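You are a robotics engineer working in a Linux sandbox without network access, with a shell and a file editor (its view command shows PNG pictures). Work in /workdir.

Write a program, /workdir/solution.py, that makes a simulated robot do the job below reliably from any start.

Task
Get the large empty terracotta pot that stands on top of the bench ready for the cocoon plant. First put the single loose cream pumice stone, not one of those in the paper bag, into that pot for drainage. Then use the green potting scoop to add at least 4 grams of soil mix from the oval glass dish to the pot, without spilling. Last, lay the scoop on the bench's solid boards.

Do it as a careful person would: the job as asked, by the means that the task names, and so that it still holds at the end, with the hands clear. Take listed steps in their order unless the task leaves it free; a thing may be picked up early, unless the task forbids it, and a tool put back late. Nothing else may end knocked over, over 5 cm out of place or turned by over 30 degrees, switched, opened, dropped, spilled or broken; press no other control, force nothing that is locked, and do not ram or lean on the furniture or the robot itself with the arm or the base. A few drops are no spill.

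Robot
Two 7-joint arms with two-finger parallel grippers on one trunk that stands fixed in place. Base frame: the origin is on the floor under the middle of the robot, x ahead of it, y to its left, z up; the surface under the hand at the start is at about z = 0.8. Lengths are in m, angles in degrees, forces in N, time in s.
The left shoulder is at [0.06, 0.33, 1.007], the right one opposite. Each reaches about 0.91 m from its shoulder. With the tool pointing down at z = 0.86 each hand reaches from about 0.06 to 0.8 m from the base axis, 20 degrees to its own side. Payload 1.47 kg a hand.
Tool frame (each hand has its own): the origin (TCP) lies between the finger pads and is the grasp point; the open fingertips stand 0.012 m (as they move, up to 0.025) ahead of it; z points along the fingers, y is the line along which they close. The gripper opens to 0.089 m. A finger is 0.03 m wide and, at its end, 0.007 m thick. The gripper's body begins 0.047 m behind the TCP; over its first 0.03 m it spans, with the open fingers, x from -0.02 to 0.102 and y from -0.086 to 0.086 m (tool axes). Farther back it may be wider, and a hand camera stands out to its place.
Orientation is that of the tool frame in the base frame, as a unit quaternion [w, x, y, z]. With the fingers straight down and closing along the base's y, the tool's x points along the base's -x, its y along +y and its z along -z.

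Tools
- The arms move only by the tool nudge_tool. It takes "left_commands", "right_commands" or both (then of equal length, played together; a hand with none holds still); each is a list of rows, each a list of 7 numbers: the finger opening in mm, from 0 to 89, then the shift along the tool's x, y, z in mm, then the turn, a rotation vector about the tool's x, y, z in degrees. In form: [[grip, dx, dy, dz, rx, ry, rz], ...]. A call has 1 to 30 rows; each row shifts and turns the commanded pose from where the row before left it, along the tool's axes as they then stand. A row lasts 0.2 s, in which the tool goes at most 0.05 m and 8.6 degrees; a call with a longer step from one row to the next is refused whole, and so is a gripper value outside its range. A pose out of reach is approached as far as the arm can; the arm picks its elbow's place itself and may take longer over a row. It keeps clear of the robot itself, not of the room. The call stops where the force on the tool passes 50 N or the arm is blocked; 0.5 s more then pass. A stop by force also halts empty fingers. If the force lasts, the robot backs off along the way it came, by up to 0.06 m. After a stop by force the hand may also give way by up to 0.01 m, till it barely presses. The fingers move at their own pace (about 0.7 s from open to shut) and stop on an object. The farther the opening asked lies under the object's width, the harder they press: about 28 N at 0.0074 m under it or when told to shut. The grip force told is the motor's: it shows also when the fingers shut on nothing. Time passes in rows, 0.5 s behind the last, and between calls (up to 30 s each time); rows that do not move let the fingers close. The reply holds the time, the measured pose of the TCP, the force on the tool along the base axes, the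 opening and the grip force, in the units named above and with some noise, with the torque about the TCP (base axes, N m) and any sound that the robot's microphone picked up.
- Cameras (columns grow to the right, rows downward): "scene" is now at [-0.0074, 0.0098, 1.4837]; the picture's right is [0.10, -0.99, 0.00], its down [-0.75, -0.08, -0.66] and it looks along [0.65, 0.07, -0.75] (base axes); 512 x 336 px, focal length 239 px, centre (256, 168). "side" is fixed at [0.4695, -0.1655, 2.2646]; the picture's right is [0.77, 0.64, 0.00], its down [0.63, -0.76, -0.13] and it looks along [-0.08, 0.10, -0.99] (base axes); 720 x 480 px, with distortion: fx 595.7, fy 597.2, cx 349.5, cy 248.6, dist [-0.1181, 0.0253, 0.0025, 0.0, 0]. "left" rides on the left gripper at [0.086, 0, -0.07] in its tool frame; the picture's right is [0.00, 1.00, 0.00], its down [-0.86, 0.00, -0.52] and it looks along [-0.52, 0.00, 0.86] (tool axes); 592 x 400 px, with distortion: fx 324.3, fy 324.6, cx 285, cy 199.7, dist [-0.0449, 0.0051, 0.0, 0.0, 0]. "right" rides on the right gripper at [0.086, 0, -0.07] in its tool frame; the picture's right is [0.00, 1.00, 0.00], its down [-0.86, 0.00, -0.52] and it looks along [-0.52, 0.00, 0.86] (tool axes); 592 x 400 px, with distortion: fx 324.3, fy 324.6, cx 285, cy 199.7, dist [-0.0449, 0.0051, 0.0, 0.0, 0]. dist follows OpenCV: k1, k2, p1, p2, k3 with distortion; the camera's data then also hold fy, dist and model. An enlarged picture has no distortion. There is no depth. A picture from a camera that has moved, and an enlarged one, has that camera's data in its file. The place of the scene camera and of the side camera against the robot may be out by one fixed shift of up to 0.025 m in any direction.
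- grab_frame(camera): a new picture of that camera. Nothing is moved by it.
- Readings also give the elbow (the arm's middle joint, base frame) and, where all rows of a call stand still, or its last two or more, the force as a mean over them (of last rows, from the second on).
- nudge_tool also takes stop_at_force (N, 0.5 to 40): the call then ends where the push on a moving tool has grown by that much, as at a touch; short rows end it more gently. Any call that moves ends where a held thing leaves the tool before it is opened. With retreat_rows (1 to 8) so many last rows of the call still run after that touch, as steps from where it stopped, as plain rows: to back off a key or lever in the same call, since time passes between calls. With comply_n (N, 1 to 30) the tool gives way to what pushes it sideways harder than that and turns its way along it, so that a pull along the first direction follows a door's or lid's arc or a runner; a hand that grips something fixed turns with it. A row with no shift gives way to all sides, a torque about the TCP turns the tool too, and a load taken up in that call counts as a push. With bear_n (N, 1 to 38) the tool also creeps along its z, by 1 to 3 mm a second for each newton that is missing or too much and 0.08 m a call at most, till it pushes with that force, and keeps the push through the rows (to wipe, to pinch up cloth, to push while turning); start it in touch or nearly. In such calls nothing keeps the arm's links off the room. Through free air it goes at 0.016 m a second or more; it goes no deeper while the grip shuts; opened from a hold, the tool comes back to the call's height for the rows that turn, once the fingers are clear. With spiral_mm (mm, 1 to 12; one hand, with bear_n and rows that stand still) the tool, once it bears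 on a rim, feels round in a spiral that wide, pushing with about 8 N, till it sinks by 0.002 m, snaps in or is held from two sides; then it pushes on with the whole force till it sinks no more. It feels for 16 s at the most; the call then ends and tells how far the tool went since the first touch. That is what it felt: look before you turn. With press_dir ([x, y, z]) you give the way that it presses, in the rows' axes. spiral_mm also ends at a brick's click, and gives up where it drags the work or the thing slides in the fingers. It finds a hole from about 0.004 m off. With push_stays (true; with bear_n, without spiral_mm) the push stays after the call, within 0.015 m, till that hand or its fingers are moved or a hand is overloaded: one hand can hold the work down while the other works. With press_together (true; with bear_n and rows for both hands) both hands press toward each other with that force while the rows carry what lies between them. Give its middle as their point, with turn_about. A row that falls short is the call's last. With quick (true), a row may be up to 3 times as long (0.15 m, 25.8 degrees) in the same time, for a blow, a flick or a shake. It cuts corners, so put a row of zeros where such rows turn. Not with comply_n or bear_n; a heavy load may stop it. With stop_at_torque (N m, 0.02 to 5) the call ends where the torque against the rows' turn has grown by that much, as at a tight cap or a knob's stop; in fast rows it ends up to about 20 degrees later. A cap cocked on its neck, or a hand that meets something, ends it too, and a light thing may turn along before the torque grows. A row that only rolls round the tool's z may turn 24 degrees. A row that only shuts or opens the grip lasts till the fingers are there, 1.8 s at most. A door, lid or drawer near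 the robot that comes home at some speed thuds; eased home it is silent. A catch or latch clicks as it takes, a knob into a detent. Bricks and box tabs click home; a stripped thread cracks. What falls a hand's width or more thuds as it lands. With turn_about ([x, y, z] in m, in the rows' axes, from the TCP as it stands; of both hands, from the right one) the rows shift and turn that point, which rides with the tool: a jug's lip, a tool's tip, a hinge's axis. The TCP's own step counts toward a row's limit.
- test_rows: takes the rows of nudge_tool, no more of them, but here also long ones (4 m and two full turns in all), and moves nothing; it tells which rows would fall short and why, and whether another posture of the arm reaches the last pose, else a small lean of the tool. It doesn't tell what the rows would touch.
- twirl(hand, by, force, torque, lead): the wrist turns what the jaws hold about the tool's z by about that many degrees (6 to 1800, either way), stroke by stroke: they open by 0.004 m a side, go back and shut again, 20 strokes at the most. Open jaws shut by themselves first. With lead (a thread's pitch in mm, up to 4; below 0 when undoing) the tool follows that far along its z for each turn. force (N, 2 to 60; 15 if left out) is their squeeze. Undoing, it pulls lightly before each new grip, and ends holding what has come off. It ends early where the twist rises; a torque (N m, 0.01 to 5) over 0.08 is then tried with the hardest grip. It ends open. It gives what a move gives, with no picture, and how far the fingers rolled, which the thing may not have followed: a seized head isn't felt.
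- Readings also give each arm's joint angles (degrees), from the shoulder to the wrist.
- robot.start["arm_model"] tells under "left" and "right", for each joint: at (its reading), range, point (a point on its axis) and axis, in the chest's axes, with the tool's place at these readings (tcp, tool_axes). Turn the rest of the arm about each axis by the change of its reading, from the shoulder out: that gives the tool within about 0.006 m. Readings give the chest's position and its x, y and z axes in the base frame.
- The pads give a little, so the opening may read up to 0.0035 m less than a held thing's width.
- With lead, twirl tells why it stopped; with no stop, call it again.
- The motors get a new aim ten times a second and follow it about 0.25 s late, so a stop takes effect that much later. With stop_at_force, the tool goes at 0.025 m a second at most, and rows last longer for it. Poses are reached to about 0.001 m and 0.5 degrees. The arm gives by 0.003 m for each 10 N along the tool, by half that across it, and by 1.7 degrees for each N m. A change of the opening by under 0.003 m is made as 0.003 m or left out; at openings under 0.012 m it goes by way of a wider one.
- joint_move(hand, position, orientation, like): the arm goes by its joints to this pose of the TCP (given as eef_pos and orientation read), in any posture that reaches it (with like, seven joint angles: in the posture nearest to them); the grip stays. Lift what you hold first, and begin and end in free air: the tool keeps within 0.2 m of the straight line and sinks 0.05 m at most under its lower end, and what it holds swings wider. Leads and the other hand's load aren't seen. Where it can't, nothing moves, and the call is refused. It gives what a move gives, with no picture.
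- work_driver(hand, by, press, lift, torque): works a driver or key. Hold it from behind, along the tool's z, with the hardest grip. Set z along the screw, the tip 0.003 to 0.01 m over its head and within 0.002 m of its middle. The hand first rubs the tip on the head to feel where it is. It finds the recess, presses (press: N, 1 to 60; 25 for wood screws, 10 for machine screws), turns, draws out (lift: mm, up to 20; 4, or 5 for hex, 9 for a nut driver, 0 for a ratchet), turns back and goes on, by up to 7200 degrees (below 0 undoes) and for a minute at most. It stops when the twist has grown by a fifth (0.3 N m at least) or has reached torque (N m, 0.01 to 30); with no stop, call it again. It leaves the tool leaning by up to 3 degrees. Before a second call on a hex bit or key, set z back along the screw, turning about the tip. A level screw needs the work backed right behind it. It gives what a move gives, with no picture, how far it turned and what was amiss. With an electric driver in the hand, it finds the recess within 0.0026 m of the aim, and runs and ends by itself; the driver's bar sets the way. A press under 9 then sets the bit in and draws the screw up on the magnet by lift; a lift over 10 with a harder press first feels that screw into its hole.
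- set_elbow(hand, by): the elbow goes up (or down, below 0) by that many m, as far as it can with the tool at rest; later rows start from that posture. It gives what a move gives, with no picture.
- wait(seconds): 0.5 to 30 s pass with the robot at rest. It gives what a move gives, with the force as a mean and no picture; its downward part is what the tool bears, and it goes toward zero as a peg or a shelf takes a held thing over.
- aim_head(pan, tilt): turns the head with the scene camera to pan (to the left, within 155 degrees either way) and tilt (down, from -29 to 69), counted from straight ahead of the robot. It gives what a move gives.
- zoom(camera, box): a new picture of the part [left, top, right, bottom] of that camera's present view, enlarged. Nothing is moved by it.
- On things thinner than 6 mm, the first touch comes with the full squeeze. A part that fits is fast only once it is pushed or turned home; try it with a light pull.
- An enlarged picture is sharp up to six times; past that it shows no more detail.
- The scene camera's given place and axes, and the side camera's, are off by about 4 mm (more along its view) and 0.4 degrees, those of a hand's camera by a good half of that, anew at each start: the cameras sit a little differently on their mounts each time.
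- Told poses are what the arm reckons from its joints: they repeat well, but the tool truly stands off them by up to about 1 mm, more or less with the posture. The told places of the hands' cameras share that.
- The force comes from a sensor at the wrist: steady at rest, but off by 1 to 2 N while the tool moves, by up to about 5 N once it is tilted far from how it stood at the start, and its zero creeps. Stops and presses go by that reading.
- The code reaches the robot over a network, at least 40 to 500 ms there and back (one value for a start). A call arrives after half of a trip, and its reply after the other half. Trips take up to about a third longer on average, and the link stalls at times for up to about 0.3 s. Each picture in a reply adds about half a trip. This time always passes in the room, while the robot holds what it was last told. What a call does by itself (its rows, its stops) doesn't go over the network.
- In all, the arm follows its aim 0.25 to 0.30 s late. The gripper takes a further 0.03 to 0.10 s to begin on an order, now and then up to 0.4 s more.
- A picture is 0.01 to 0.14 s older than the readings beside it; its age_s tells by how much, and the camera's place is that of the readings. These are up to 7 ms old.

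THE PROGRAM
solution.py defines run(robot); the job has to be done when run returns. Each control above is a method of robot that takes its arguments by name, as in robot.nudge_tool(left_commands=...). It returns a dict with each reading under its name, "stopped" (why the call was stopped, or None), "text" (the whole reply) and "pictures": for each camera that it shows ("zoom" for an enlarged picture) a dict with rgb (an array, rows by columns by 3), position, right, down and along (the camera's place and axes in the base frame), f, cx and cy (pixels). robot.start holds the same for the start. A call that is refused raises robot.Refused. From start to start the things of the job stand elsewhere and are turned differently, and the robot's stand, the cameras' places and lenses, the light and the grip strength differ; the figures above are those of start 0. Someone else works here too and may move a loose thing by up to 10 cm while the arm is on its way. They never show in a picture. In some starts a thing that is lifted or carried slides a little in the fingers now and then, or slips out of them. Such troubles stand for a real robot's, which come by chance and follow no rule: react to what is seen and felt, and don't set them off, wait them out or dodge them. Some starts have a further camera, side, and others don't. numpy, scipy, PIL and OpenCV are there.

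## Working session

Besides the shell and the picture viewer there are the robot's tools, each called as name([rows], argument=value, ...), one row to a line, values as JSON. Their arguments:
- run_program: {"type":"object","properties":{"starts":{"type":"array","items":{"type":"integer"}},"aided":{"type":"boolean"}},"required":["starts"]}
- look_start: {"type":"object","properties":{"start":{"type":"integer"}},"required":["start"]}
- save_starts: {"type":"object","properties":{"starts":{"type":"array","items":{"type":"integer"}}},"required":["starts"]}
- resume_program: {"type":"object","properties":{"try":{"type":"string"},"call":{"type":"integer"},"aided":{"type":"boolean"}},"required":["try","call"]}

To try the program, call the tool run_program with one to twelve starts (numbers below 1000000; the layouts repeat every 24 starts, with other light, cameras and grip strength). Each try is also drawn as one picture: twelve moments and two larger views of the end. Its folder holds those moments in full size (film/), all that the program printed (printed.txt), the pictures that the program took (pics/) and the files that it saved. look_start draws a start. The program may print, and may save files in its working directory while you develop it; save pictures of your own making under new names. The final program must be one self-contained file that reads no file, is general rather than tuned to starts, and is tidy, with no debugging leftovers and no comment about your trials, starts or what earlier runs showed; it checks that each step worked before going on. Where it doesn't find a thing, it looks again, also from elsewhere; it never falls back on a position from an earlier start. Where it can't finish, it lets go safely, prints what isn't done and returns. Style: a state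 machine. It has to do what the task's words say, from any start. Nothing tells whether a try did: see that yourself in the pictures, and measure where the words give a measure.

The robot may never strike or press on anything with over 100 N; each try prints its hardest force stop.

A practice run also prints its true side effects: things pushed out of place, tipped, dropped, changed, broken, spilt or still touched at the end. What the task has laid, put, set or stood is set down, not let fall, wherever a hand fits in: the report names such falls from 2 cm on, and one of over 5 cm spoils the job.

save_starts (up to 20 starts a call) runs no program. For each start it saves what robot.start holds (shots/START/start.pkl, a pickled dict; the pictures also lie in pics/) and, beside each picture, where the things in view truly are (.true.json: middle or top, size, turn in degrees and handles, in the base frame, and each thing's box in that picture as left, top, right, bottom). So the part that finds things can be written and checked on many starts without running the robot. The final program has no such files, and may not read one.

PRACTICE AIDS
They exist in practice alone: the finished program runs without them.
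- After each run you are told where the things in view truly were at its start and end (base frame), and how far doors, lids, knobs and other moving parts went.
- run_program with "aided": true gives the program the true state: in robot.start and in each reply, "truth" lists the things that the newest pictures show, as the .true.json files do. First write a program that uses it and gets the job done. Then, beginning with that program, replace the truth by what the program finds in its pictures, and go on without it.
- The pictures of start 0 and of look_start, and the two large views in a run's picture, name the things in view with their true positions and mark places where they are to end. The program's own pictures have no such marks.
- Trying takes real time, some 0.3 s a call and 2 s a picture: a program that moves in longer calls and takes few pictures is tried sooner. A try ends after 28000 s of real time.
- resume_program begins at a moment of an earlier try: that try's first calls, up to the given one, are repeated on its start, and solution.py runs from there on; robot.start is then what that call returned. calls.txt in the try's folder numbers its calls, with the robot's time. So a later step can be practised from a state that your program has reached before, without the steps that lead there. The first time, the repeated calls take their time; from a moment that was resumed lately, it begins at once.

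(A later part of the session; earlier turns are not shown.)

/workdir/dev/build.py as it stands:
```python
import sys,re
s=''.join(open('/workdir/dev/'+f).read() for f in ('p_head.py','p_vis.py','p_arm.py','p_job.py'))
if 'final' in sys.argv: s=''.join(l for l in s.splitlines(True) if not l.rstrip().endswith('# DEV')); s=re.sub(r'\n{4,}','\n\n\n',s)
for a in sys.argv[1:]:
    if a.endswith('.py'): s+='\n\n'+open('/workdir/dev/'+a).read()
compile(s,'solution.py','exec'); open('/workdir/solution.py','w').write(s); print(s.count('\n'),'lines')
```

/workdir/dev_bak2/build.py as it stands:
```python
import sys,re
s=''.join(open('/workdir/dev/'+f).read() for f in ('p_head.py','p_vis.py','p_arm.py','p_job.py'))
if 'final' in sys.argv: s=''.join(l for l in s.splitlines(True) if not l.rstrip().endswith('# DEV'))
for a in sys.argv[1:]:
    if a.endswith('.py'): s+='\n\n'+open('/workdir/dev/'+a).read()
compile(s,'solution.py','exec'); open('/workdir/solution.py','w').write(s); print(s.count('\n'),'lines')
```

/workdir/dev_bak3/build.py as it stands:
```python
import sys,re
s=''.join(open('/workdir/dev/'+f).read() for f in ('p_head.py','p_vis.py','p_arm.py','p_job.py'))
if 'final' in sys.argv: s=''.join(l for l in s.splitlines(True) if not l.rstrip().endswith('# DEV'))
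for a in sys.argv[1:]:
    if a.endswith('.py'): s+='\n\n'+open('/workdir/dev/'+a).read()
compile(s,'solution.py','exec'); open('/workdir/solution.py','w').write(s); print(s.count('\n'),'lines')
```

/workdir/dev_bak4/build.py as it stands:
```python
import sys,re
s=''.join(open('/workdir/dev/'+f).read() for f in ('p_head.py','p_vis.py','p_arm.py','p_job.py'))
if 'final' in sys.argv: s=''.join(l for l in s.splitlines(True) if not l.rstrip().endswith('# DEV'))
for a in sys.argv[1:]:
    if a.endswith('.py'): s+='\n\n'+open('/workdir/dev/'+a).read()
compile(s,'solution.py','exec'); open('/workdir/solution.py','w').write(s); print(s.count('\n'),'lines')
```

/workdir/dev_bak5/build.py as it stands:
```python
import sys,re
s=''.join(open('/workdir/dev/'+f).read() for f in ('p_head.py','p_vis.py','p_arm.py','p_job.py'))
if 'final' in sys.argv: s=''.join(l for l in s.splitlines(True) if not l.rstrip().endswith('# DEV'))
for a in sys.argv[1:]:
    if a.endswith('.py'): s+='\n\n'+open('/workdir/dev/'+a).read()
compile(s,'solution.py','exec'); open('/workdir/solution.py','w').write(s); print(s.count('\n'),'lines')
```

run_program(starts=[405,122,129,98,352,387,392,394,396,403,384,385])

```text
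start 405: the program ran to its end; ended at 75 s after 40 calls; force stops 0; side effects: none; picture: runs/045_start405/film.png
truly, at the start (base frame, m): pumice stone middle [0.301, 0.503, 0.811], turned 88.0 degrees; large terracotta pot middle [0.409, -0.197, 0.849], turned 39.0 degrees; green potting scoop middle [0.286, -0.396, 0.804], turned 57.0 degrees; oval glass dish middle [0.353, 0.151, 0.826], turned -93.0 degrees; potting bench top [0.46, 0.05, 0.8], turned -90.0 degrees; cocoon plant leaf middle [0.528, -0.027, 0.805], turned 40.0 degrees; cocoon plant leaf middle [0.583, 0.041, 0.805], turned -70.0 degrees; cream glazed pot middle [0.575, -0.335, 0.858], turned -90.0 degrees; shrivelled leaf middle [0.543, -0.182, 0.803], turned -55.0 degrees; sprung prong of the tweezer spoon middle [0.565, 0.261, 0.805], turned to -0.0 degrees (shut 0.0, open 15.0)
truly, at the end (base frame, m): pumice stone middle [0.376, -0.204, 0.816], turned 138.0 degrees; large terracotta pot middle [0.409, -0.197, 0.849], turned 39.0 degrees; green potting scoop middle [0.286, -0.396, 0.804], turned 57.0 degrees; oval glass dish middle [0.353, 0.151, 0.826], turned -93.0 degrees; potting bench top [0.46, 0.05, 0.8], turned -90.0 degrees; lid middle [0.6, 0.605, 0.894], turned -90.0 degrees; pebble cup middle [0.575, -0.495, 0.838], turned -90.0 degrees; fertiliser jar middle [0.6, 0.605, 0.849], turned -90.0 degrees; cream glazed pot middle [0.575, -0.335, 0.858], turned -90.0 degrees; fertiliser saucer middle [0.625, 0.44, 0.809], turned -90.0 degrees; kitchen scale tare button middle [0.509, 0.74, 0.819], slid to -0.0 (shut 0.0, open 0.002); moisture meter middle [0.675, -0.668, 0.813], turned -90.0 degrees; tweezer spoon middle [0.581, 0.285, 0.805], turned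 70.0 degrees; pot saucer middle [0.575, -0.71, 0.81], turned -90.0 degrees; sprung prong of the tweezer spoon middle [0.565, 0.261, 0.805], turned to -0.0 degrees (shut 0.0, open 15.0)
truly, parts that move: sprung prong of the tweezer spoon turns from 0 (shut) to 15 (open) degrees: -0 at the start, -0 to -0 on the way, -0 at the end; kitchen scale tare button slides from 0 (shut) to 2 (open) mm: -0 at the start, -0 to -0 on the way, -0 at the end; label drawer slides from 0 (shut) to 320 (open) mm: 0 at the start, 0 to 0 on the way, 0 at the end; tool drawer slides from 0 (shut) to 320 (open) mm: 0 at the start, 0 to 0 on the way, 0 at the end; cloth drawer slides from 0 (shut) to 320 (open) mm: 0 at the start, 0 to 0 on the way, 0 at the end

start 122: the program ran to its end; ended at 65 s after 40 calls; force stops 0; side effects: none; picture: runs/045_start122/film.png
truly, at the start (base frame, m): pumice stone middle [0.346, 0.275, 0.811], turned -63.0 degrees; large terracotta pot middle [0.45, -0.2, 0.849], turned -90.0 degrees; green potting scoop middle [0.341, -0.435, 0.804], turned -72.0 degrees; oval glass dish middle [0.44, 0.05, 0.826], turned -90.0 degrees; potting bench top [0.51, 0.0, 0.8], turned -90.0 degrees; cocoon plant leaf middle [0.633, -0.009, 0.805], turned -70.0 degrees; sprung prong of the tweezer spoon middle [0.615, 0.211, 0.805], turned to -0.0 degrees (shut 0.0, open 15.0); cocoon plant leaf middle [0.578, -0.078, 0.805], turned 40.0 degrees; tweezer spoon middle [0.631, 0.235, 0.805], turned 70.0 degrees; cocoon plant leaf middle [0.622, -0.153, 0.805], turned -140.0 degrees; cream glazed pot middle [0.625, -0.385, 0.858], turned -90.0 degrees; shrivelled leaf middle [0.593, -0.232, 0.803], turned -55.0 degrees; tool drawer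 middle [0.466, 0.0, 0.705], slid to 0.0 (shut 0.0, open 0.32)
truly, at the end (base frame, m): pumice stone middle [0.423, -0.212, 0.819], turned -145.0 degrees; large terracotta pot middle [0.45, -0.2, 0.849], turned -90.0 degrees; green potting scoop middle [0.341, -0.435, 0.804], turned -72.0 degrees; oval glass dish middle [0.44, 0.05, 0.826], turned -90.0 degrees; potting bench top [0.51, 0.0, 0.8], turned -90.0 degrees; lid middle [0.65, 0.555, 0.894], turned -90.0 degrees; pebble cup middle [0.625, -0.545, 0.838], turned -90.0 degrees; cream glazed pot middle [0.625, -0.385, 0.858], turned -90.0 degrees; fertiliser jar middle [0.65, 0.555, 0.849], turned -90.0 degrees; kitchen scale tare button middle [0.559, 0.69, 0.819], slid to -0.0 (shut 0.0, open 0.002); fertiliser saucer middle [0.675, 0.39, 0.809], turned -90.0 degrees
truly, parts that move: sprung prong of the tweezer spoon turns from 0 (shut) to 15 (open) degrees: -0 at the start, -0 to -0 on the way, -0 at the end; tool drawer slides from 0 (shut) to 320 (open) mm: 0 at the start, 0 to 0 on the way, 0 at the end; kitchen scale tare button slides from 0 (shut) to 2 (open) mm: -0 at the start, -0 to -0 on the way, -0 at the end; label drawer slides from 0 (shut) to 320 (open) mm: 0 at the start, 0 to 0 on the way, 0 at the end; cloth drawer slides from 0 (shut) to 320 (open) mm: 0 at the start, 0 to 0 on the way, 0 at the end

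start 129: the program ran to its end; ended at 54 s after 40 calls; force stops 0; side effects: none; picture: runs/045_start129/film.png
truly, at the start (base frame, m): pumice stone middle [0.534, 0.181, 0.811], turned 48.0 degrees; large terracotta pot middle [0.339, -0.145, 0.849], turned 70.0 degrees; green potting scoop middle [0.318, -0.29, 0.804], turned -179.0 degrees; oval glass dish middle [0.319, 0.122, 0.826], turned 97.0 degrees; potting bench top [0.46, 0.05, 0.8], turned -90.0 degrees; cream glazed pot middle [0.575, -0.335, 0.858], turned -90.0 degrees; shrivelled leaf middle [0.543, -0.182, 0.803], turned -55.0 degrees; cocoon plant leaf middle [0.528, -0.028, 0.805], turned 40.0 degrees; cocoon plant leaf middle [0.583, 0.041, 0.805], turned -70.0 degrees
truly, at the end (base frame, m): pumice stone middle [0.347, -0.145, 0.818], turned 111.0 degrees; large terracotta pot middle [0.339, -0.145, 0.849], turned 70.0 degrees; green potting scoop middle [0.318, -0.29, 0.804], turned -179.0 degrees; oval glass dish middle [0.319, 0.122, 0.826], turned 97.0 degrees; potting bench top [0.46, 0.05, 0.8], turned -90.0 degrees; lid middle [0.6, 0.605, 0.894], turned -90.0 degrees; pebble cup middle [0.575, -0.495, 0.838], turned -90.0 degrees; fertiliser jar middle [0.6, 0.605, 0.849], turned -90.0 degrees; cream glazed pot middle [0.575, -0.335, 0.858], turned -90.0 degrees; fertiliser saucer middle [0.625, 0.44, 0.809], turned -90.0 degrees; kitchen scale tare button middle [0.509, 0.74, 0.819], slid to -0.0 (shut 0.0, open 0.002); moisture meter middle [0.675, -0.668, 0.813], turned -90.0 degrees; tweezer spoon middle [0.581, 0.285, 0.805], turned 70.0 degrees; pot saucer middle [0.575, -0.71, 0.81], turned -90.0 degrees; sprung prong of the tweezer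 spoon middle [0.565, 0.261, 0.805], turned to -0.0 degrees (shut 0.0, open 15.0)
truly, parts that move: sprung prong of the tweezer spoon turns from 0 (shut) to 15 (open) degrees: -0 at the start, -0 to -0 on the way, -0 at the end; kitchen scale tare button slides from 0 (shut) to 2 (open) mm: -0 at the start, -0 to -0 on the way, -0 at the end; tool drawer slides from 0 (shut) to 320 (open) mm: 0 at the start, 0 to 0 on the way, 0 at the end; cloth drawer slides from 0 (shut) to 320 (open) mm: 0 at the start, 0 to 0 on the way, 0 at the end

start 98: the program ran to its end; ended at 60 s after 40 calls; force stops 0; side effects: none; picture: runs/045_start98/film.png
truly, at the start (base frame, m): pumice stone middle [0.346, 0.275, 0.811], turned -63.0 degrees; large terracotta pot middle [0.45, -0.2, 0.849], turned -90.0 degrees; green potting scoop middle [0.341, -0.435, 0.804], turned -72.0 degrees; oval glass dish middle [0.44, 0.05, 0.826], turned -90.0 degrees; potting bench top [0.51, 0.0, 0.8], turned -90.0 degrees; cream glazed pot middle [0.625, -0.385, 0.858], turned -90.0 degrees; shrivelled leaf middle [0.593, -0.232, 0.803], turned -55.0 degrees; cocoon plant leaf middle [0.622, -0.153, 0.805], turned -140.0 degrees
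truly, at the end (base frame, m): pumice stone middle [0.418, -0.208, 0.815], turned -87.0 degrees; large terracotta pot middle [0.45, -0.2, 0.849], turned -90.0 degrees; green potting scoop middle [0.341, -0.435, 0.804], turned -72.0 degrees; oval glass dish middle [0.44, 0.05, 0.826], turned -90.0 degrees; potting bench top [0.51, 0.0, 0.8], turned -90.0 degrees; lid middle [0.65, 0.555, 0.894], turned -90.0 degrees; pebble cup middle [0.625, -0.545, 0.838], turned -90.0 degrees; cream glazed pot middle [0.625, -0.385, 0.858], turned -90.0 degrees; fertiliser jar middle [0.65, 0.555, 0.849], turned -90.0 degrees; kitchen scale tare button middle [0.559, 0.69, 0.819], slid to -0.0 (shut 0.0, open 0.002); fertiliser saucer middle [0.675, 0.39, 0.809], turned -90.0 degrees
truly, parts that move: tool drawer slides from 0 (shut) to 320 (open) mm: 0 at the start, 0 to 0 on the way, 0 at the end; kitchen scale tare button slides from 0 (shut) to 2 (open) mm: -0 at the start, -0 to -0 on the way, -0 at the end; sprung prong of the tweezer spoon turns from 0 (shut) to 15 (open) degrees: -0 at the start, -0 to -0 on the way, -0 at the end; label drawer slides from 0 (shut) to 320 (open) mm: 0 at the start, 0 to 0 on the way, 0 at the end; cloth drawer slides from 0 (shut) to 320 (open) mm: 0 at the start, 0 to 0 on the way, 0 at the end

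start 352: the program ran to its end; ended at 73 s after 40 calls; force stops 0; side effects: none; picture: runs/045_start352/film.png
truly, at the start (base frame, m): pumice stone middle [0.569, 0.399, 0.811], turned -92.0 degrees; large terracotta pot middle [0.375, -0.146, 0.849], turned 30.0 degrees; green potting scoop middle [0.396, -0.35, 0.804], turned 40.0 degrees; oval glass dish middle [0.44, 0.15, 0.826], turned -90.0 degrees; potting bench top [0.51, 0.1, 0.8], turned -90.0 degrees; cocoon plant leaf middle [0.578, 0.022, 0.805], turned 40.0 degrees; cocoon plant leaf middle [0.633, 0.091, 0.805], turned -70.0 degrees; tool drawer middle [0.466, 0.1, 0.705], slid to 0.0 (shut 0.0, open 0.32); cocoon plant leaf middle [0.622, -0.053, 0.805], turned -140.0 degrees; shrivelled leaf middle [0.593, -0.132, 0.803], turned -55.0 degrees; cream glazed pot middle [0.625, -0.285, 0.858], turned -90.0 degrees; sprung prong of the tweezer spoon middle [0.615, 0.311, 0.805], turned to -0.0 degrees (shut 0.0, open 15.0)
truly, at the end (base frame, m): pumice stone middle [0.374, -0.138, 0.818], turned -173.0 degrees; large terracotta pot middle [0.375, -0.146, 0.849], turned 30.0 degrees; green potting scoop middle [0.396, -0.35, 0.804], turned 40.0 degrees; oval glass dish middle [0.44, 0.15, 0.826], turned -90.0 degrees; potting bench top [0.51, 0.1, 0.8], turned -90.0 degrees; lid middle [0.65, 0.655, 0.894], turned -90.0 degrees; pebble cup middle [0.625, -0.445, 0.838], turned -90.0 degrees; fertiliser jar middle [0.65, 0.655, 0.849], turned -90.0 degrees; cream glazed pot middle [0.625, -0.285, 0.858], turned -90.0 degrees; fertiliser saucer middle [0.675, 0.49, 0.809], turned -90.0 degrees; pot saucer middle [0.625, -0.66, 0.81], turned -90.0 degrees; tweezer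 spoon middle [0.631, 0.335, 0.805], turned 70.0 degrees; sprung prong of the tweezer spoon middle [0.615, 0.311, 0.805], turned to -0.0 degrees (shut 0.0, open 15.0)
truly, parts that move: tool drawer slides from 0 (shut) to 320 (open) mm: 0 at the start, 0 to 0 on the way, 0 at the end; sprung prong of the tweezer spoon turns from 0 (shut) to 15 (open) degrees: -0 at the start, -0 to -0 on the way, -0 at the end; label drawer slides from 0 (shut) to 320 (open) mm: 0 at the start, 0 to 0 on the way, 0 at the end; cloth drawer slides from 0 (shut) to 320 (open) mm: 0 at the start, 0 to 0 on the way, 0 at the end

start 387: the program ran to its end; ended at 72 s after 40 calls; force stops 0; side effects: none; picture: runs/045_start387/film.png
truly, at the start (base frame, m): pumice stone middle [0.517, 0.529, 0.811], turned -99.0 degrees; large terracotta pot middle [0.371, -0.214, 0.849], turned 37.0 degrees; green potting scoop middle [0.425, -0.437, 0.804], turned 32.0 degrees; oval glass dish middle [0.44, 0.1, 0.826], turned -90.0 degrees; potting bench top [0.51, 0.05, 0.8], turned -90.0 degrees; cocoon plant leaf middle [0.578, -0.028, 0.805], turned 40.0 degrees; cocoon plant leaf middle [0.633, 0.041, 0.805], turned -70.0 degrees
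truly, at the end (base frame, m): pumice stone middle [0.397, -0.201, 0.815], turned 116.0 degrees; large terracotta pot middle [0.371, -0.214, 0.849], turned 37.0 degrees; green potting scoop middle [0.425, -0.437, 0.804], turned 32.0 degrees; oval glass dish middle [0.44, 0.1, 0.826], turned -90.0 degrees; potting bench top [0.51, 0.05, 0.8], turned -90.0 degrees; lid middle [0.65, 0.605, 0.894], turned -90.0 degrees; pebble cup middle [0.625, -0.495, 0.838], turned -90.0 degrees; fertiliser jar middle [0.65, 0.605, 0.849], turned -90.0 degrees; cream glazed pot middle [0.625, -0.335, 0.858], turned -90.0 degrees; fertiliser saucer middle [0.675, 0.44, 0.809], turned -90.0 degrees; kitchen scale tare button middle [0.559, 0.74, 0.819], slid to -0.0 (shut 0.0, open 0.002)
truly, parts that move: kitchen scale tare button slides from 0 (shut) to 2 (open) mm: -0 at the start, -0 to -0 on the way, -0 at the end; label drawer slides from 0 (shut) to 320 (open) mm: 0 at the start, 0 to 0 on the way, 0 at the end; sprung prong of the tweezer spoon turns from 0 (shut) to 15 (open) degrees: -0 at the start, -0 to -0 on the way, -0 at the end; tool drawer slides from 0 (shut) to 320 (open) mm: 0 at the start, 0 to 0 on the way, 0 at the end; cloth drawer slides from 0 (shut) to 320 (open) mm: 0 at the start, 0 to 0 on the way, 0 at the end

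start 392: the program ran to its end; ended at 71 s after 40 calls; force stops 0; side effects: none; picture: runs/045_start392/film.png
truly, at the start (base frame, m): pumice stone middle [0.534, 0.436, 0.811], turned 17.0 degrees; large terracotta pot middle [0.4, -0.15, 0.849], turned -90.0 degrees; green potting scoop middle [0.4, -0.41, 0.804], turned -135.0 degrees; oval glass dish middle [0.368, 0.12, 0.826], turned 86.0 degrees; potting bench top [0.46, 0.05, 0.8], turned -90.0 degrees; cocoon plant leaf middle [0.528, -0.028, 0.805], turned 40.0 degrees; cocoon plant leaf middle [0.583, 0.041, 0.805], turned -70.0 degrees; sprung prong of the tweezer spoon middle [0.565, 0.261, 0.805], turned to -0.0 degrees (shut 0.0, open 15.0); tweezer spoon middle [0.581, 0.285, 0.805], turned 70.0 degrees; tool drawer middle [0.416, 0.05, 0.705], slid to 0.0 (shut 0.0, open 0.32); cocoon plant leaf middle [0.572, -0.103, 0.805], turned -140.0 degrees
truly, at the end (base frame, m): pumice stone middle [0.417, -0.132, 0.816], turned -13.0 degrees; large terracotta pot middle [0.4, -0.15, 0.849], turned -90.0 degrees; green potting scoop middle [0.4, -0.41, 0.804], turned -135.0 degrees; oval glass dish middle [0.368, 0.12, 0.826], turned 86.0 degrees; potting bench top [0.46, 0.05, 0.8], turned -90.0 degrees; lid middle [0.6, 0.605, 0.894], turned -90.0 degrees; pebble cup middle [0.575, -0.495, 0.838], turned -90.0 degrees; fertiliser jar middle [0.6, 0.605, 0.849], turned -90.0 degrees; cream glazed pot middle [0.575, -0.335, 0.858], turned -90.0 degrees; fertiliser saucer middle [0.625, 0.44, 0.809], turned -90.0 degrees; kitchen scale tare button middle [0.509, 0.74, 0.819], slid to -0.0 (shut 0.0, open 0.002); moisture meter middle [0.675, -0.668, 0.813], turned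 -90.0 degrees; pot saucer middle [0.575, -0.71, 0.81], turned -90.0 degrees; tweezer spoon middle [0.581, 0.285, 0.805], turned 70.0 degrees; sprung prong of the tweezer spoon middle [0.565, 0.261, 0.805], turned to -0.0 degrees (shut 0.0, open 15.0)
truly, parts that move: sprung prong of the tweezer spoon turns from 0 (shut) to 15 (open) degrees: -0 at the start, -0 to -0 on the way, -0 at the end; tool drawer slides from 0 (shut) to 320 (open) mm: 0 at the start, 0 to 0 on the way, 0 at the end; kitchen scale tare button slides from 0 (shut) to 2 (open) mm: -0 at the start, -0 to -0 on the way, -0 at the end; label drawer slides from 0 (shut) to 320 (open) mm: 0 at the start, 0 to 0 on the way, 0 at the end; cloth drawer slides from 0 (shut) to 320 (open) mm: 0 at the start, 0 to 0 on the way, 0 at the end

start 394: the program ran to its end; ended at 75 s after 40 calls; force stops 0; side effects: none; picture: runs/045_start394/film.png
truly, at the start (base frame, m): pumice stone middle [0.52, 0.449, 0.811], turned -158.0 degrees; large terracotta pot middle [0.423, -0.209, 0.849], turned 23.0 degrees; green potting scoop middle [0.332, -0.459, 0.804], turned -97.0 degrees; oval glass dish middle [0.39, 0.05, 0.826], turned -90.0 degrees; potting bench top [0.46, 0.0, 0.8], turned -90.0 degrees; cocoon plant leaf middle [0.528, -0.078, 0.805], turned 40.0 degrees; cocoon plant leaf middle [0.583, -0.009, 0.805], turned -70.0 degrees; sprung prong of the tweezer spoon middle [0.565, 0.211, 0.805], turned to -0.0 degrees (shut 0.0, open 15.0); tool drawer middle [0.416, 0.0, 0.705], slid to 0.0 (shut 0.0, open 0.32); cocoon plant leaf middle [0.572, -0.153, 0.805], turned -140.0 degrees; tweezer spoon middle [0.581, 0.235, 0.805], turned 70.0 degrees; shrivelled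 leaf middle [0.543, -0.232, 0.803], turned -55.0 degrees
truly, at the end (base frame, m): pumice stone middle [0.443, -0.191, 0.815], turned 158.0 degrees; large terracotta pot middle [0.423, -0.209, 0.849], turned 23.0 degrees; green potting scoop middle [0.332, -0.459, 0.804], turned -97.0 degrees; oval glass dish middle [0.39, 0.05, 0.826], turned -90.0 degrees; potting bench top [0.46, 0.0, 0.8], turned -90.0 degrees; lid middle [0.6, 0.555, 0.894], turned -90.0 degrees; pebble cup middle [0.575, -0.545, 0.838], turned -90.0 degrees; cream glazed pot middle [0.575, -0.385, 0.858], turned -90.0 degrees; fertiliser jar middle [0.6, 0.555, 0.849], turned -90.0 degrees; kitchen scale tare button middle [0.509, 0.69, 0.819], slid to -0.0 (shut 0.0, open 0.002); fertiliser saucer middle [0.625, 0.39, 0.809], turned -90.0 degrees; moisture meter middle [0.675, -0.718, 0.813], turned -90.0 degrees
truly, parts that move: sprung prong of the tweezer spoon turns from 0 (shut) to 15 (open) degrees: -0 at the start, -0 to -0 on the way, -0 at the end; tool drawer slides from 0 (shut) to 320 (open) mm: 0 at the start, 0 to 0 on the way, 0 at the end; kitchen scale tare button slides from 0 (shut) to 2 (open) mm: -0 at the start, -0 to -0 on the way, -0 at the end; label drawer slides from 0 (shut) to 320 (open) mm: 0 at the start, 0 to 0 on the way, 0 at the end; cloth drawer slides from 0 (shut) to 320 (open) mm: 0 at the start, 0 to 0 on the way, 0 at the end

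start 396: the program ran to its end; ended at 59 s after 40 calls; force stops 0; side effects: none; picture: runs/045_start396/film.png
truly, at the start (base frame, m): pumice stone middle [0.409, 0.459, 0.811], turned 68.0 degrees; large terracotta pot middle [0.4, -0.1, 0.849], turned -90.0 degrees; green potting scoop middle [0.454, -0.341, 0.804], turned 82.0 degrees; oval glass dish middle [0.39, 0.15, 0.826], turned -90.0 degrees; potting bench top [0.46, 0.1, 0.8], turned -90.0 degrees; cocoon plant leaf middle [0.528, 0.022, 0.805], turned 40.0 degrees; cocoon plant leaf middle [0.583, 0.091, 0.805], turned -70.0 degrees; shrivelled leaf middle [0.543, -0.132, 0.803], turned -55.0 degrees; cream glazed pot middle [0.575, -0.285, 0.858], turned -90.0 degrees; sprung prong of the tweezer spoon middle [0.565, 0.311, 0.805], turned to -0.0 degrees (shut 0.0, open 15.0); cocoon plant leaf middle [0.572, -0.053, 0.805], turned -140.0 degrees; tool drawer middle [0.416, 0.1, 0.705], slid to 0.0 (shut 0.0, open 0.32)
truly, at the end (base frame, m): pumice stone middle [0.383, -0.094, 0.819], turned -102.0 degrees; large terracotta pot middle [0.4, -0.1, 0.849], turned -90.0 degrees; green potting scoop middle [0.454, -0.341, 0.804], turned 82.0 degrees; oval glass dish middle [0.39, 0.15, 0.826], turned -90.0 degrees; potting bench top [0.46, 0.1, 0.8], turned -90.0 degrees; lid middle [0.6, 0.655, 0.894], turned -90.0 degrees; pebble cup middle [0.575, -0.445, 0.838], turned -90.0 degrees; fertiliser jar middle [0.6, 0.655, 0.849], turned -90.0 degrees; fertiliser saucer middle [0.625, 0.49, 0.809], turned -90.0 degrees; cream glazed pot middle [0.575, -0.285, 0.858], turned -90.0 degrees; tweezer spoon middle [0.581, 0.335, 0.805], turned 70.0 degrees; pot saucer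 middle [0.575, -0.66, 0.81], turned -90.0 degrees; sprung prong of the tweezer spoon middle [0.565, 0.311, 0.805], turned to -0.0 degrees (shut 0.0, open 15.0); moisture meter middle [0.675, -0.618, 0.813], turned -90.0 degrees
truly, parts that move: sprung prong of the tweezer spoon turns from 0 (shut) to 15 (open) degrees: -0 at the start, -0 to -0 on the way, -0 at the end; tool drawer slides from 0 (shut) to 320 (open) mm: 0 at the start, 0 to 0 on the way, 0 at the end; label drawer slides from 0 (shut) to 320 (open) mm: 0 at the start, 0 to 0 on the way, 0 at the end; kitchen scale tare button slides from 0 (shut) to 2 (open) mm: -0 at the start, -0 to -0 on the way, -0 at the end; cloth drawer slides from 0 (shut) to 320 (open) mm: 0 at the start, 0 to 0 on the way, 0 at the end

start 403: the program ran to its end; ended at 58 s after 40 calls; force stops 0; side effects: none; picture: runs/045_start403/film.png
truly, at the start (base frame, m): pumice stone middle [0.259, 0.318, 0.811], turned 108.0 degrees; large terracotta pot middle [0.431, -0.169, 0.849], turned -178.0 degrees; green potting scoop middle [0.414, -0.433, 0.804], turned 106.0 degrees; oval glass dish middle [0.346, 0.112, 0.826], turned 101.0 degrees; potting bench top [0.46, 0.05, 0.8], turned -90.0 degrees; shrivelled leaf middle [0.543, -0.182, 0.803], turned -55.0 degrees; cream glazed pot middle [0.575, -0.335, 0.858], turned -90.0 degrees; cocoon plant leaf middle [0.528, -0.028, 0.805], turned 40.0 degrees; cocoon plant leaf middle [0.572, -0.103, 0.805], turned -140.0 degrees; cocoon plant leaf middle [0.583, 0.041, 0.805], turned -70.0 degrees; sprung prong of the tweezer spoon middle [0.565, 0.261, 0.805], turned to -0.0 degrees (shut 0.0, open 15.0)
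truly, at the end (base frame, m): pumice stone middle [0.428, -0.175, 0.818], turned 65.0 degrees; large terracotta pot middle [0.431, -0.169, 0.849], turned -178.0 degrees; green potting scoop middle [0.414, -0.433, 0.804], turned 106.0 degrees; oval glass dish middle [0.346, 0.112, 0.826], turned 101.0 degrees; potting bench top [0.46, 0.05, 0.8], turned -90.0 degrees; lid middle [0.6, 0.605, 0.894], turned -90.0 degrees; pebble cup middle [0.575, -0.495, 0.838], turned -90.0 degrees; fertiliser jar middle [0.6, 0.605, 0.849], turned -90.0 degrees; cream glazed pot middle [0.575, -0.335, 0.858], turned -90.0 degrees; fertiliser saucer middle [0.625, 0.44, 0.809], turned -90.0 degrees; kitchen scale tare button middle [0.509, 0.74, 0.819], slid to -0.0 (shut 0.0, open 0.002); moisture meter middle [0.675, -0.668, 0.813], turned -90.0 degrees; tweezer spoon middle [0.581, 0.285, 0.805], turned 70.0 degrees; pot saucer middle [0.575, -0.71, 0.81], turned -90.0 degrees; sprung prong of the tweezer spoon middle [0.565, 0.261, 0.805], turned to -0.0 degrees (shut 0.0, open 15.0)
truly, parts that move: sprung prong of the tweezer spoon turns from 0 (shut) to 15 (open) degrees: -0 at the start, -0 to -0 on the way, -0 at the end; tool drawer slides from 0 (shut) to 320 (open) mm: 0 at the start, 0 to 0 on the way, 0 at the end; kitchen scale tare button slides from 0 (shut) to 2 (open) mm: -0 at the start, -0 to -0 on the way, -0 at the end; label drawer slides from 0 (shut) to 320 (open) mm: 0 at the start, 0 to 0 on the way, 0 at the end; cloth drawer slides from 0 (shut) to 320 (open) mm: 0 at the start, 0 to 0 on the way, 0 at the end

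start 384: the program ran to its end; ended at 62 s after 40 calls; force stops 0; side effects: none; picture: runs/045_start384/film.png
truly, at the start (base frame, m): pumice stone middle [0.36, 0.382, 0.811], turned -6.0 degrees; large terracotta pot middle [0.388, -0.229, 0.849], turned -116.0 degrees; green potting scoop middle [0.402, -0.37, 0.804], turned 9.0 degrees; oval glass dish middle [0.39, 0.1, 0.826], turned -90.0 degrees; potting bench top [0.46, 0.05, 0.8], turned -90.0 degrees; cocoon plant leaf middle [0.583, 0.041, 0.805], turned -70.0 degrees; cocoon plant leaf middle [0.528, -0.028, 0.805], turned 40.0 degrees; cocoon plant leaf middle [0.572, -0.103, 0.805], turned -140.0 degrees; sprung prong of the tweezer spoon middle [0.565, 0.261, 0.805], turned to -0.0 degrees (shut 0.0, open 15.0); tweezer spoon middle [0.581, 0.285, 0.805], turned 70.0 degrees; shrivelled leaf middle [0.543, -0.182, 0.803], turned -55.0 degrees; tool drawer middle [0.416, 0.05, 0.705], slid to 0.0 (shut 0.0, open 0.32); cream glazed pot middle [0.575, -0.335, 0.858], turned -90.0 degrees
truly, at the end (base frame, m): pumice stone middle [0.365, -0.24, 0.815], turned -62.0 degrees; large terracotta pot middle [0.388, -0.229, 0.849], turned -116.0 degrees; green potting scoop middle [0.402, -0.37, 0.804], turned 9.0 degrees; oval glass dish middle [0.39, 0.1, 0.826], turned -90.0 degrees; potting bench top [0.46, 0.05, 0.8], turned -90.0 degrees; lid middle [0.6, 0.605, 0.894], turned -90.0 degrees; pebble cup middle [0.575, -0.495, 0.838], turned -90.0 degrees; fertiliser jar middle [0.6, 0.605, 0.849], turned -90.0 degrees; cream glazed pot middle [0.575, -0.335, 0.858], turned -90.0 degrees; fertiliser saucer middle [0.625, 0.44, 0.809], turned -90.0 degrees;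 kitchen scale tare button middle [0.509, 0.74, 0.819], slid to -0.0 (shut 0.0, open 0.002); moisture meter middle [0.675, -0.668, 0.813], turned -90.0 degrees; tweezer spoon middle [0.581, 0.285, 0.805], turned 70.0 degrees; pot saucer middle [0.575, -0.71, 0.81], turned -90.0 degrees; sprung prong of the tweezer spoon middle [0.565, 0.261, 0.805], turned to -0.0 degrees (shut 0.0, open 15.0)
truly, parts that move: sprung prong of the tweezer spoon turns from 0 (shut) to 15 (open) degrees: -0 at the start, -0 to -0 on the way, -0 at the end; tool drawer slides from 0 (shut) to 320 (open) mm: 0 at the start, 0 to 0 on the way, 0 at the end; kitchen scale tare button slides from 0 (shut) to 2 (open) mm: -0 at the start, -0 to -0 on the way, -0 at the end; label drawer slides from 0 (shut) to 320 (open) mm: 0 at the start, 0 to 0 on the way, 0 at the end; cloth drawer slides from 0 (shut) to 320 (open) mm: 0 at the start, 0 to 0 on the way, 0 at the end

start 385: the program ran to its end; ended at 56 s after 40 calls; force stops 0; side effects: none; picture: runs/045_start385/film.png
truly, at the start (base frame, m): pumice stone middle [0.357, 0.313, 0.811], turned -39.0 degrees; large terracotta pot middle [0.408, -0.222, 0.849], turned 143.0 degrees; green potting scoop middle [0.343, -0.392, 0.804], turned -148.0 degrees; oval glass dish middle [0.361, 0.105, 0.826], turned -88.0 degrees; potting bench top [0.46, 0.05, 0.8], turned -90.0 degrees; cream glazed pot middle [0.575, -0.335, 0.858], turned -90.0 degrees; cocoon plant leaf middle [0.528, -0.028, 0.805], turned 40.0 degrees; shrivelled leaf middle [0.543, -0.182, 0.803], turned -55.0 degrees; cocoon plant leaf middle [0.583, 0.041, 0.805], turned -70.0 degrees; pebble cup middle [0.575, -0.495, 0.838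], turned -90.0 degrees; cocoon plant leaf middle [0.572, -0.103, 0.805], turned -140.0 degrees
truly, at the end (base frame, m): pumice stone middle [0.381, -0.238, 0.816], turned -156.0 degrees; large terracotta pot middle [0.408, -0.222, 0.849], turned 143.0 degrees; green potting scoop middle [0.343, -0.392, 0.804], turned -148.0 degrees; oval glass dish middle [0.361, 0.105, 0.826], turned -88.0 degrees; potting bench top [0.46, 0.05, 0.8], turned -90.0 degrees; lid middle [0.6, 0.605, 0.894], turned -90.0 degrees; pebble cup middle [0.575, -0.495, 0.838], turned -90.0 degrees; fertiliser jar middle [0.6, 0.605, 0.849], turned -90.0 degrees; cream glazed pot middle [0.575, -0.335, 0.858], turned -90.0 degrees; fertiliser saucer middle [0.625, 0.44, 0.809], turned -90.0 degrees; kitchen scale tare button middle [0.509, 0.74, 0.819], slid to -0.0 (shut 0.0, open 0.002); moisture meter middle [0.675, -0.668, 0.813], turned -90.0 degrees; tweezer spoon middle [0.581, 0.285, 0.805], turned 70.0 degrees; pot saucer middle [0.575, -0.71, 0.81], turned -90.0 degrees; sprung prong of the tweezer spoon middle [0.565, 0.261, 0.805], turned to -0.0 degrees (shut 0.0, open 15.0)
truly, parts that move: sprung prong of the tweezer spoon turns from 0 (shut) to 15 (open) degrees: -0 at the start, -0 to -0 on the way, -0 at the end; kitchen scale tare button slides from 0 (shut) to 2 (open) mm: -0 at the start, -0 to -0 on the way, -0 at the end; label drawer slides from 0 (shut) to 320 (open) mm: 0 at the start, 0 to 0 on the way, 0 at the end; tool drawer slides from 0 (shut) to 320 (open) mm: 0 at the start, 0 to 0 on the way, 0 at the end; cloth drawer slides from 0 (shut) to 320 (open) mm: 0 at the start, 0 to 0 on the way, 0 at the end
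```

```bash
cd /workdir/dev; cp final_c.py ../solution.py; for d in ../runs/045_*; do echo $d $(grep -E 'stone (widths|grasp|width)|!!' $d/log.txt | tr '\n' '|'); done; grep -E "nudge|joint|==|carry" ../runs/045_start394/log.txt | sed -n 1,60p | cut -c1-170
```

```text
../runs/045_start122 stone widths 25.87 29.7 38|stone grasp -0 -40.85 0 0|stone width 0.0232|
../runs/045_start129 stone widths 25.02 30.43 -30|stone grasp 0 -102.8 -12 0|stone width 0.0232|
../runs/045_start352 stone widths 25.36 30.6 8|stone grasp -80 10.33 15 0.0519|stone width 0.0281|
../runs/045_start384 stone widths 24.84 30.44 92|stone grasp 0 -7.756 0 0|stone width 0.0231|
../runs/045_start385 stone widths 24.35 33.38 60|stone grasp -80 -106.3 0 0|stone width 0.0276|
../runs/045_start387 stone widths 25.03 29.96 0|stone grasp -0 66.42 0 0|stone width 0.0232|
../runs/045_start392 stone widths 24.88 29.22 114|stone grasp -20 -8.616 15 0.2322|stone width 0.0232|
../runs/045_start394 stone widths 25.24 30.52 -58|stone grasp -20 -2.492 15 0.1424|stone width 0.023|
../runs/045_start396 stone widths 25.2 29.66 164|stone grasp 0 53.98 0 0|stone width 0.0232|
../runs/045_start403 stone widths 24.96 30.1 -152|stone grasp 50 -9.273 -12 0.0042|stone width 0.0293|
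../runs/045_start405 stone widths 25.26 30.86 -172|stone grasp -90 -27.09 15 0.0798|stone width 0.0256|
../runs/045_start98 stone widths 25.95 29.67 38|stone grasp 0 -41.28 0 0|stone width 0.0229|
== align_head 0
  joint t 3.4 left (0.4395 0.5003 1.16) w 0.089 (-9 -10 -13 96 -2 94 -22) None
  joint t 7 right (0.44 -0.5004 1.16) w 0.089 (4 -10 -25 95 -4 94 -20) None
  joint t 12 right (0.3661 -0.2353 1.081) w 0.089 (16 -52 1 147 1 61 -0) None
== survey 12
  joint t 15.2 right (0.4397 -0.5005 1.16) w 0.089 (3 -10 -24 95 -4 94 -21) None
== find_stone 15.2
== size_stone 15.2
  joint t 20.4 left (0.4725 0.4399 1.05) w 0.089 (-9 -28 -5 138 -4 46 3) None
  nudge t 21.9 left (0.4726 0.4395 0.9916) w 0.089 F (0.3 0.1 0.4) (-9 -25 -6 146 -4 35 3) None
== pick_stone 21.9
  nudge t 24.5 left (0.4725 0.4392 0.9917) w 0.0547 F (0.2 0.2 0) (-9 -25 -5 146 -4 35 3) None
  nudge t 25.9 left (0.4723 0.4392 1.049) w 0.0547 F (0.1 0.2 -0.5) (-9 -28 -5 138 -4 46 3) None
  joint t 27.6 left (0.514 0.4474 1.05) w 0.0547 (-7 -14 -7 122 -1 56 -2) None
  nudge t 29.3 left (0.5143 0.4474 0.9899) w 0.0547 F (0.1 0.1 0.2) (-7 -11 -7 130 -1 47 -2) None
  nudge t 31.9 left (0.5139 0.4476 0.9036) w 0.0547 F (0 0 -0.1) (-7 -4 -8 138 0 31 -3) None
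  nudge t 34.3 left (0.5141 0.4468 0.87) w 0.0547 F (0.2 0.1 0) (-7 -0 -8 140 1 25 -4) None
  nudge t 37.6 left (0.5136 0.4474 0.8286) w 0.0547 F (0.3 0.2 -0.1) (-7 6 -7 142 4 18 -6) None
  nudge t 39.3 left (0.5138 0.4474 0.8289) w 0.023 F (0.4 0.2 -0.1) (-7 6 -7 142 4 18 -6) None
  nudge t 41 left (0.5138 0.4469 0.8491) w 0.023 F (0.1 0.3 -0.3) (-7 3 -7 141 2 21 -5) None
  nudge t 43.3 left (0.5133 0.4475 0.9731) w 0.023 F (0.1 0.2 -0.1) (-7 -10 -7 132 -1 44 -2) None
== place_stone 43.3
carry (53 38.5 5.147 63.21 -3.27 78.42 1.59)
  nudge t 49.3 left (0.423 -0.2087 0.9643) w 0.023 F (0.2 0.1 0) (41 40 26 63 -17 80 8) None
  nudge t 51.7 left (0.4229 -0.2143 0.9335) w 0.023 F (0.2 0.3 -0.2) (41 42 26 66 -17 76 8) None
  nudge t 56.4 left (0.4252 -0.2124 0.8636) w 0.023 F (0.1 0.2 0) (40 45 24 72 -18 67 10) None
  nudge t 57.8 left (0.4251 -0.2125 0.8639) w 0.0301 F (0 0.1 -0.2) (40 45 24 72 -18 67 10) None
  nudge t 59.8 left (0.4227 -0.213 0.963) w 0.0301 F (-0.1 0.1 -0.6) (42 41 25 62 -16 80 8) None
== check_stone 59.8
  nudge t 61 left (0.4233 -0.2128 0.9804) w 0.0301 F (0 0 -0.4) (42 41 25 59 -16 83 7) None
  nudge t 62.6 left (0.4233 -0.2129 0.9809) w 0.089 F (0.1 0 -0.3) (42 41 25 59 -16 83 7) None
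  nudge t 64.6 left (0.4235 -0.2131 1.05) w 0.089 F (0.1 0.1 -0.3) (48 48 23 35 -17 99 5) None
  joint t 67.4 left (0.3964 -0.1712 1.05) w 0.089 (36 7 21 104 -3 46 2) None
  nudge t 68.7 left (0.3954 -0.1724 1.022) w 0.089 F (0.4 0.1 -0.1) (36 8 21 108 -5 41 3) None
== survey 68.7
  nudge t 71.3 left (0.3958 -0.1724 1.049) w 0.089 F (0.5 0.1 -0.2) (36 7 21 104 -4 45 3) None
  joint t 73.7 left (0.4389 0.5008 1.16) w 0.089 (3 -10 -24 95 -4 94 -21) None
== <lambda> 73.7
```

```bash
cd /workdir/dev; cat holds.py; ls ../runs/043_start398; cat ../runs/043_start398/printed.txt; sed -n 40,200p ../runs/043_start398/calls.txt | cut -c1-150
```

```text
import sys,glob,re
for d in sorted(glob.glob('/workdir/runs/%s_start*'%sys.argv[1])):
    out=[]; state=''
    for l in open(d+'/log.txt'):
        if l.startswith('=='): state=l.split()[1]
        if l.startswith('lean'): out.append('|L'+l.split()[1])
        m=re.match(r'hold (\S+) \((\S+) (\S+) (\S+)\) (\S+) \S+ load (\S+)',l)
        if m: out.append('%d,%d,%d:%d'%(round(1e3*float(m[2])),round(1e3*float(m[4])),round(float(m[5])),round(float(m[6]))))
        if l.startswith('!!'): out.append('[%s %s]'%(state,l[3:40].strip()))
    last=[l for l in open(d+'/printed.txt') if l.startswith('soil area')]
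    print(d.split('start')[1],' '.join(out),'=>',last[-1].split()[2] if last else None)
calls.txt
film
film.png
pics
printed.txt
solution.py
lay_scoop: the right hand lost what it held
lay_scoop: the right hand lost what it held
Done: the stone and the soil mix are in the pot, and the scoop lies on the bench.
40 63.6 s grab_frame
41 65.9 s nudge_tool
42 66.1 s grab_frame
43 67.7 s nudge_tool
44 70.6 s nudge_tool
45 71.6 s nudge_tool
46 73.0 s nudge_tool
47 74.5 s nudge_tool
48 77.1 s nudge_tool
49 80.7 s nudge_tool
50 81.0 s grab_frame
51 82.5 s nudge_tool
52 82.7 s grab_frame
53 84.2 s nudge_tool
54 90.6 s nudge_tool
55 93.4 s nudge_tool
56 93.6 s grab_frame
57 100.7 s nudge_tool
58 102.3 s nudge_tool
59 102.6 s grab_frame
60 104.2 s nudge_tool
61 108.2 s nudge_tool
62 108.5 s grab_frame
63 108.9 s grab_frame
64 115.4 s nudge_tool
65 119.6 s nudge_tool
66 119.9 s grab_frame
67 123.9 s nudge_tool
68 126.9 s nudge_tool
69 128.0 s nudge_tool
70 129.0 s nudge_tool
71 130.6 s nudge_tool
72 132.0 s nudge_tool
73 134.2 s joint_move
74 134.5 s grab_frame
75 136.9 s nudge_tool
76 138.6 s joint_move
77 139.6 s nudge_tool
78 139.8 s grab_frame
79 142.1 s nudge_tool
80 142.4 s grab_frame
81 144.0 s nudge_tool
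82 146.9 s nudge_tool
83 148.0 s nudge_tool
84 149.4 s nudge_tool
85 150.8 s nudge_tool
86 152.8 s nudge_tool
87 154.7 s nudge_tool
88 155.6 s nudge_tool
89 157.2 s nudge_tool
90 158.9 s nudge_tool
91 160.8 s joint_move
92 161.0 s grab_frame
93 163.5 s nudge_tool
94 165.1 s joint_move
95 166.1 s nudge_tool
96 166.3 s grab_frame
97 168.6 s nudge_tool
98 168.8 s grab_frame
99 170.5 s nudge_tool
100 173.3 s nudge_tool
101 174.3 s nudge_tool
102 175.8 s nudge_tool
103 177.2 s nudge_tool
104 179.2 s nudge_tool
105 181.2 s nudge_tool
106 182.8 s nudge_tool
107 183.1 s grab_frame
108 184.3 s nudge_tool
109 187.3 s nudge_tool
110 188.8 s nudge_tool
111 190.2 s nudge_tool
112 192.2 s nudge_tool
113 192.5 s grab_frame
114 194.1 s nudge_tool
115 196.1 s joint_move
116 197.1 s nudge_tool
117 199.1 s joint_move
118 200.1 s nudge_tool
119 200.3 s grab_frame
120 200.8 s grab_frame
121 201.9 s nudge_tool
122 203.9 s joint_move
```

```bash
cd /workdir/dev; python holds.py 041 2>&1 | cut -c1-400
```

```text
192 |L6 3,15,1:0 3,16,0:11 3,17,1:12 2,16,2:12 -5,17,3:0 -4,17,1:0 => 37.0
194 |L6 -3,19,3:0 -2,18,2:11 -5,19,7:11 -4,19,9:11 -5,20,5:0 -5,22,4:0 => 28.2
329 |L26 -7,19,22:0 -6,18,23:10 -10,17,25:10 -9,16,26:10 -9,15,26:13 -8,15,26:13 -7,15,28:13 -8,16,28:0 -7,14,30:0 => 29.7
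336 |L6 4,19,1:0 4,19,1:11 -1,19,4:11 -2,20,4:11 -1,20,4:12 -3,18,10:12 -2,18,12:12 -4,19,11:0 -4,19,10:0 => 29.2
343 |L6 -4,20,2:0 -4,20,2:12 -5,21,2:13 -5,19,8:13 -7,22,6:0 -6,20,7:0 => 28.6
344 |L6 -5,17,3:0 -6,19,-1:14 -6,20,-1:15 -5,20,0:15 -6,20,2:0 -5,21,2:0 => 28.9
361 |L6 -4,19,3:0 -8,21,0:8 -8,21,0:9 -8,21,0:9 -7,20,3:15 -7,20,3:16 -6,20,4:16 -7,22,4:0 -7,22,2:0 => 39.9
364 |L6 [pick_scoop the right hand lost what it held] |LNone [lay_scoop the right hand lost what it held] |L6 1,16,2:0 2,15,1:11 2,15,2:11 -1,14,10:11 -4,16,7:0 -4,15,8:0 => 36.4
389 |L6 0,15,1:0 0,15,0:14 -6,16,5:13 -5,16,6:14 -6,19,4:0 -5,18,1:0 => 31.8
390 |L6 3,16,0:0 2,15,0:10 -2,15,6:10 -2,15,6:10 -3,16,6:12 -3,15,6:13 -2,16,7:13 -4,19,3:0 -3,17,4:0 => 25.9
391 |L6 -2,16,2:0 -3,15,2:13 -3,15,2:13 -4,15,7:14 -6,18,6:0 -5,15,7:0 => 34.5
394 |L6 [pick_scoop the right hand lost what it held] |L6 1,21,16:0 -6,20,14:11 -5,19,15:12 -5,19,16:12 -7,19,16:0 -13,18,16:0 => 27.7
```

```bash
cd /workdir/dev; python build.py final; cp ../solution.py final_d.py; awk 'length>120' final_d.py; python build.py
```

```text
1272 lines
1305 lines
```

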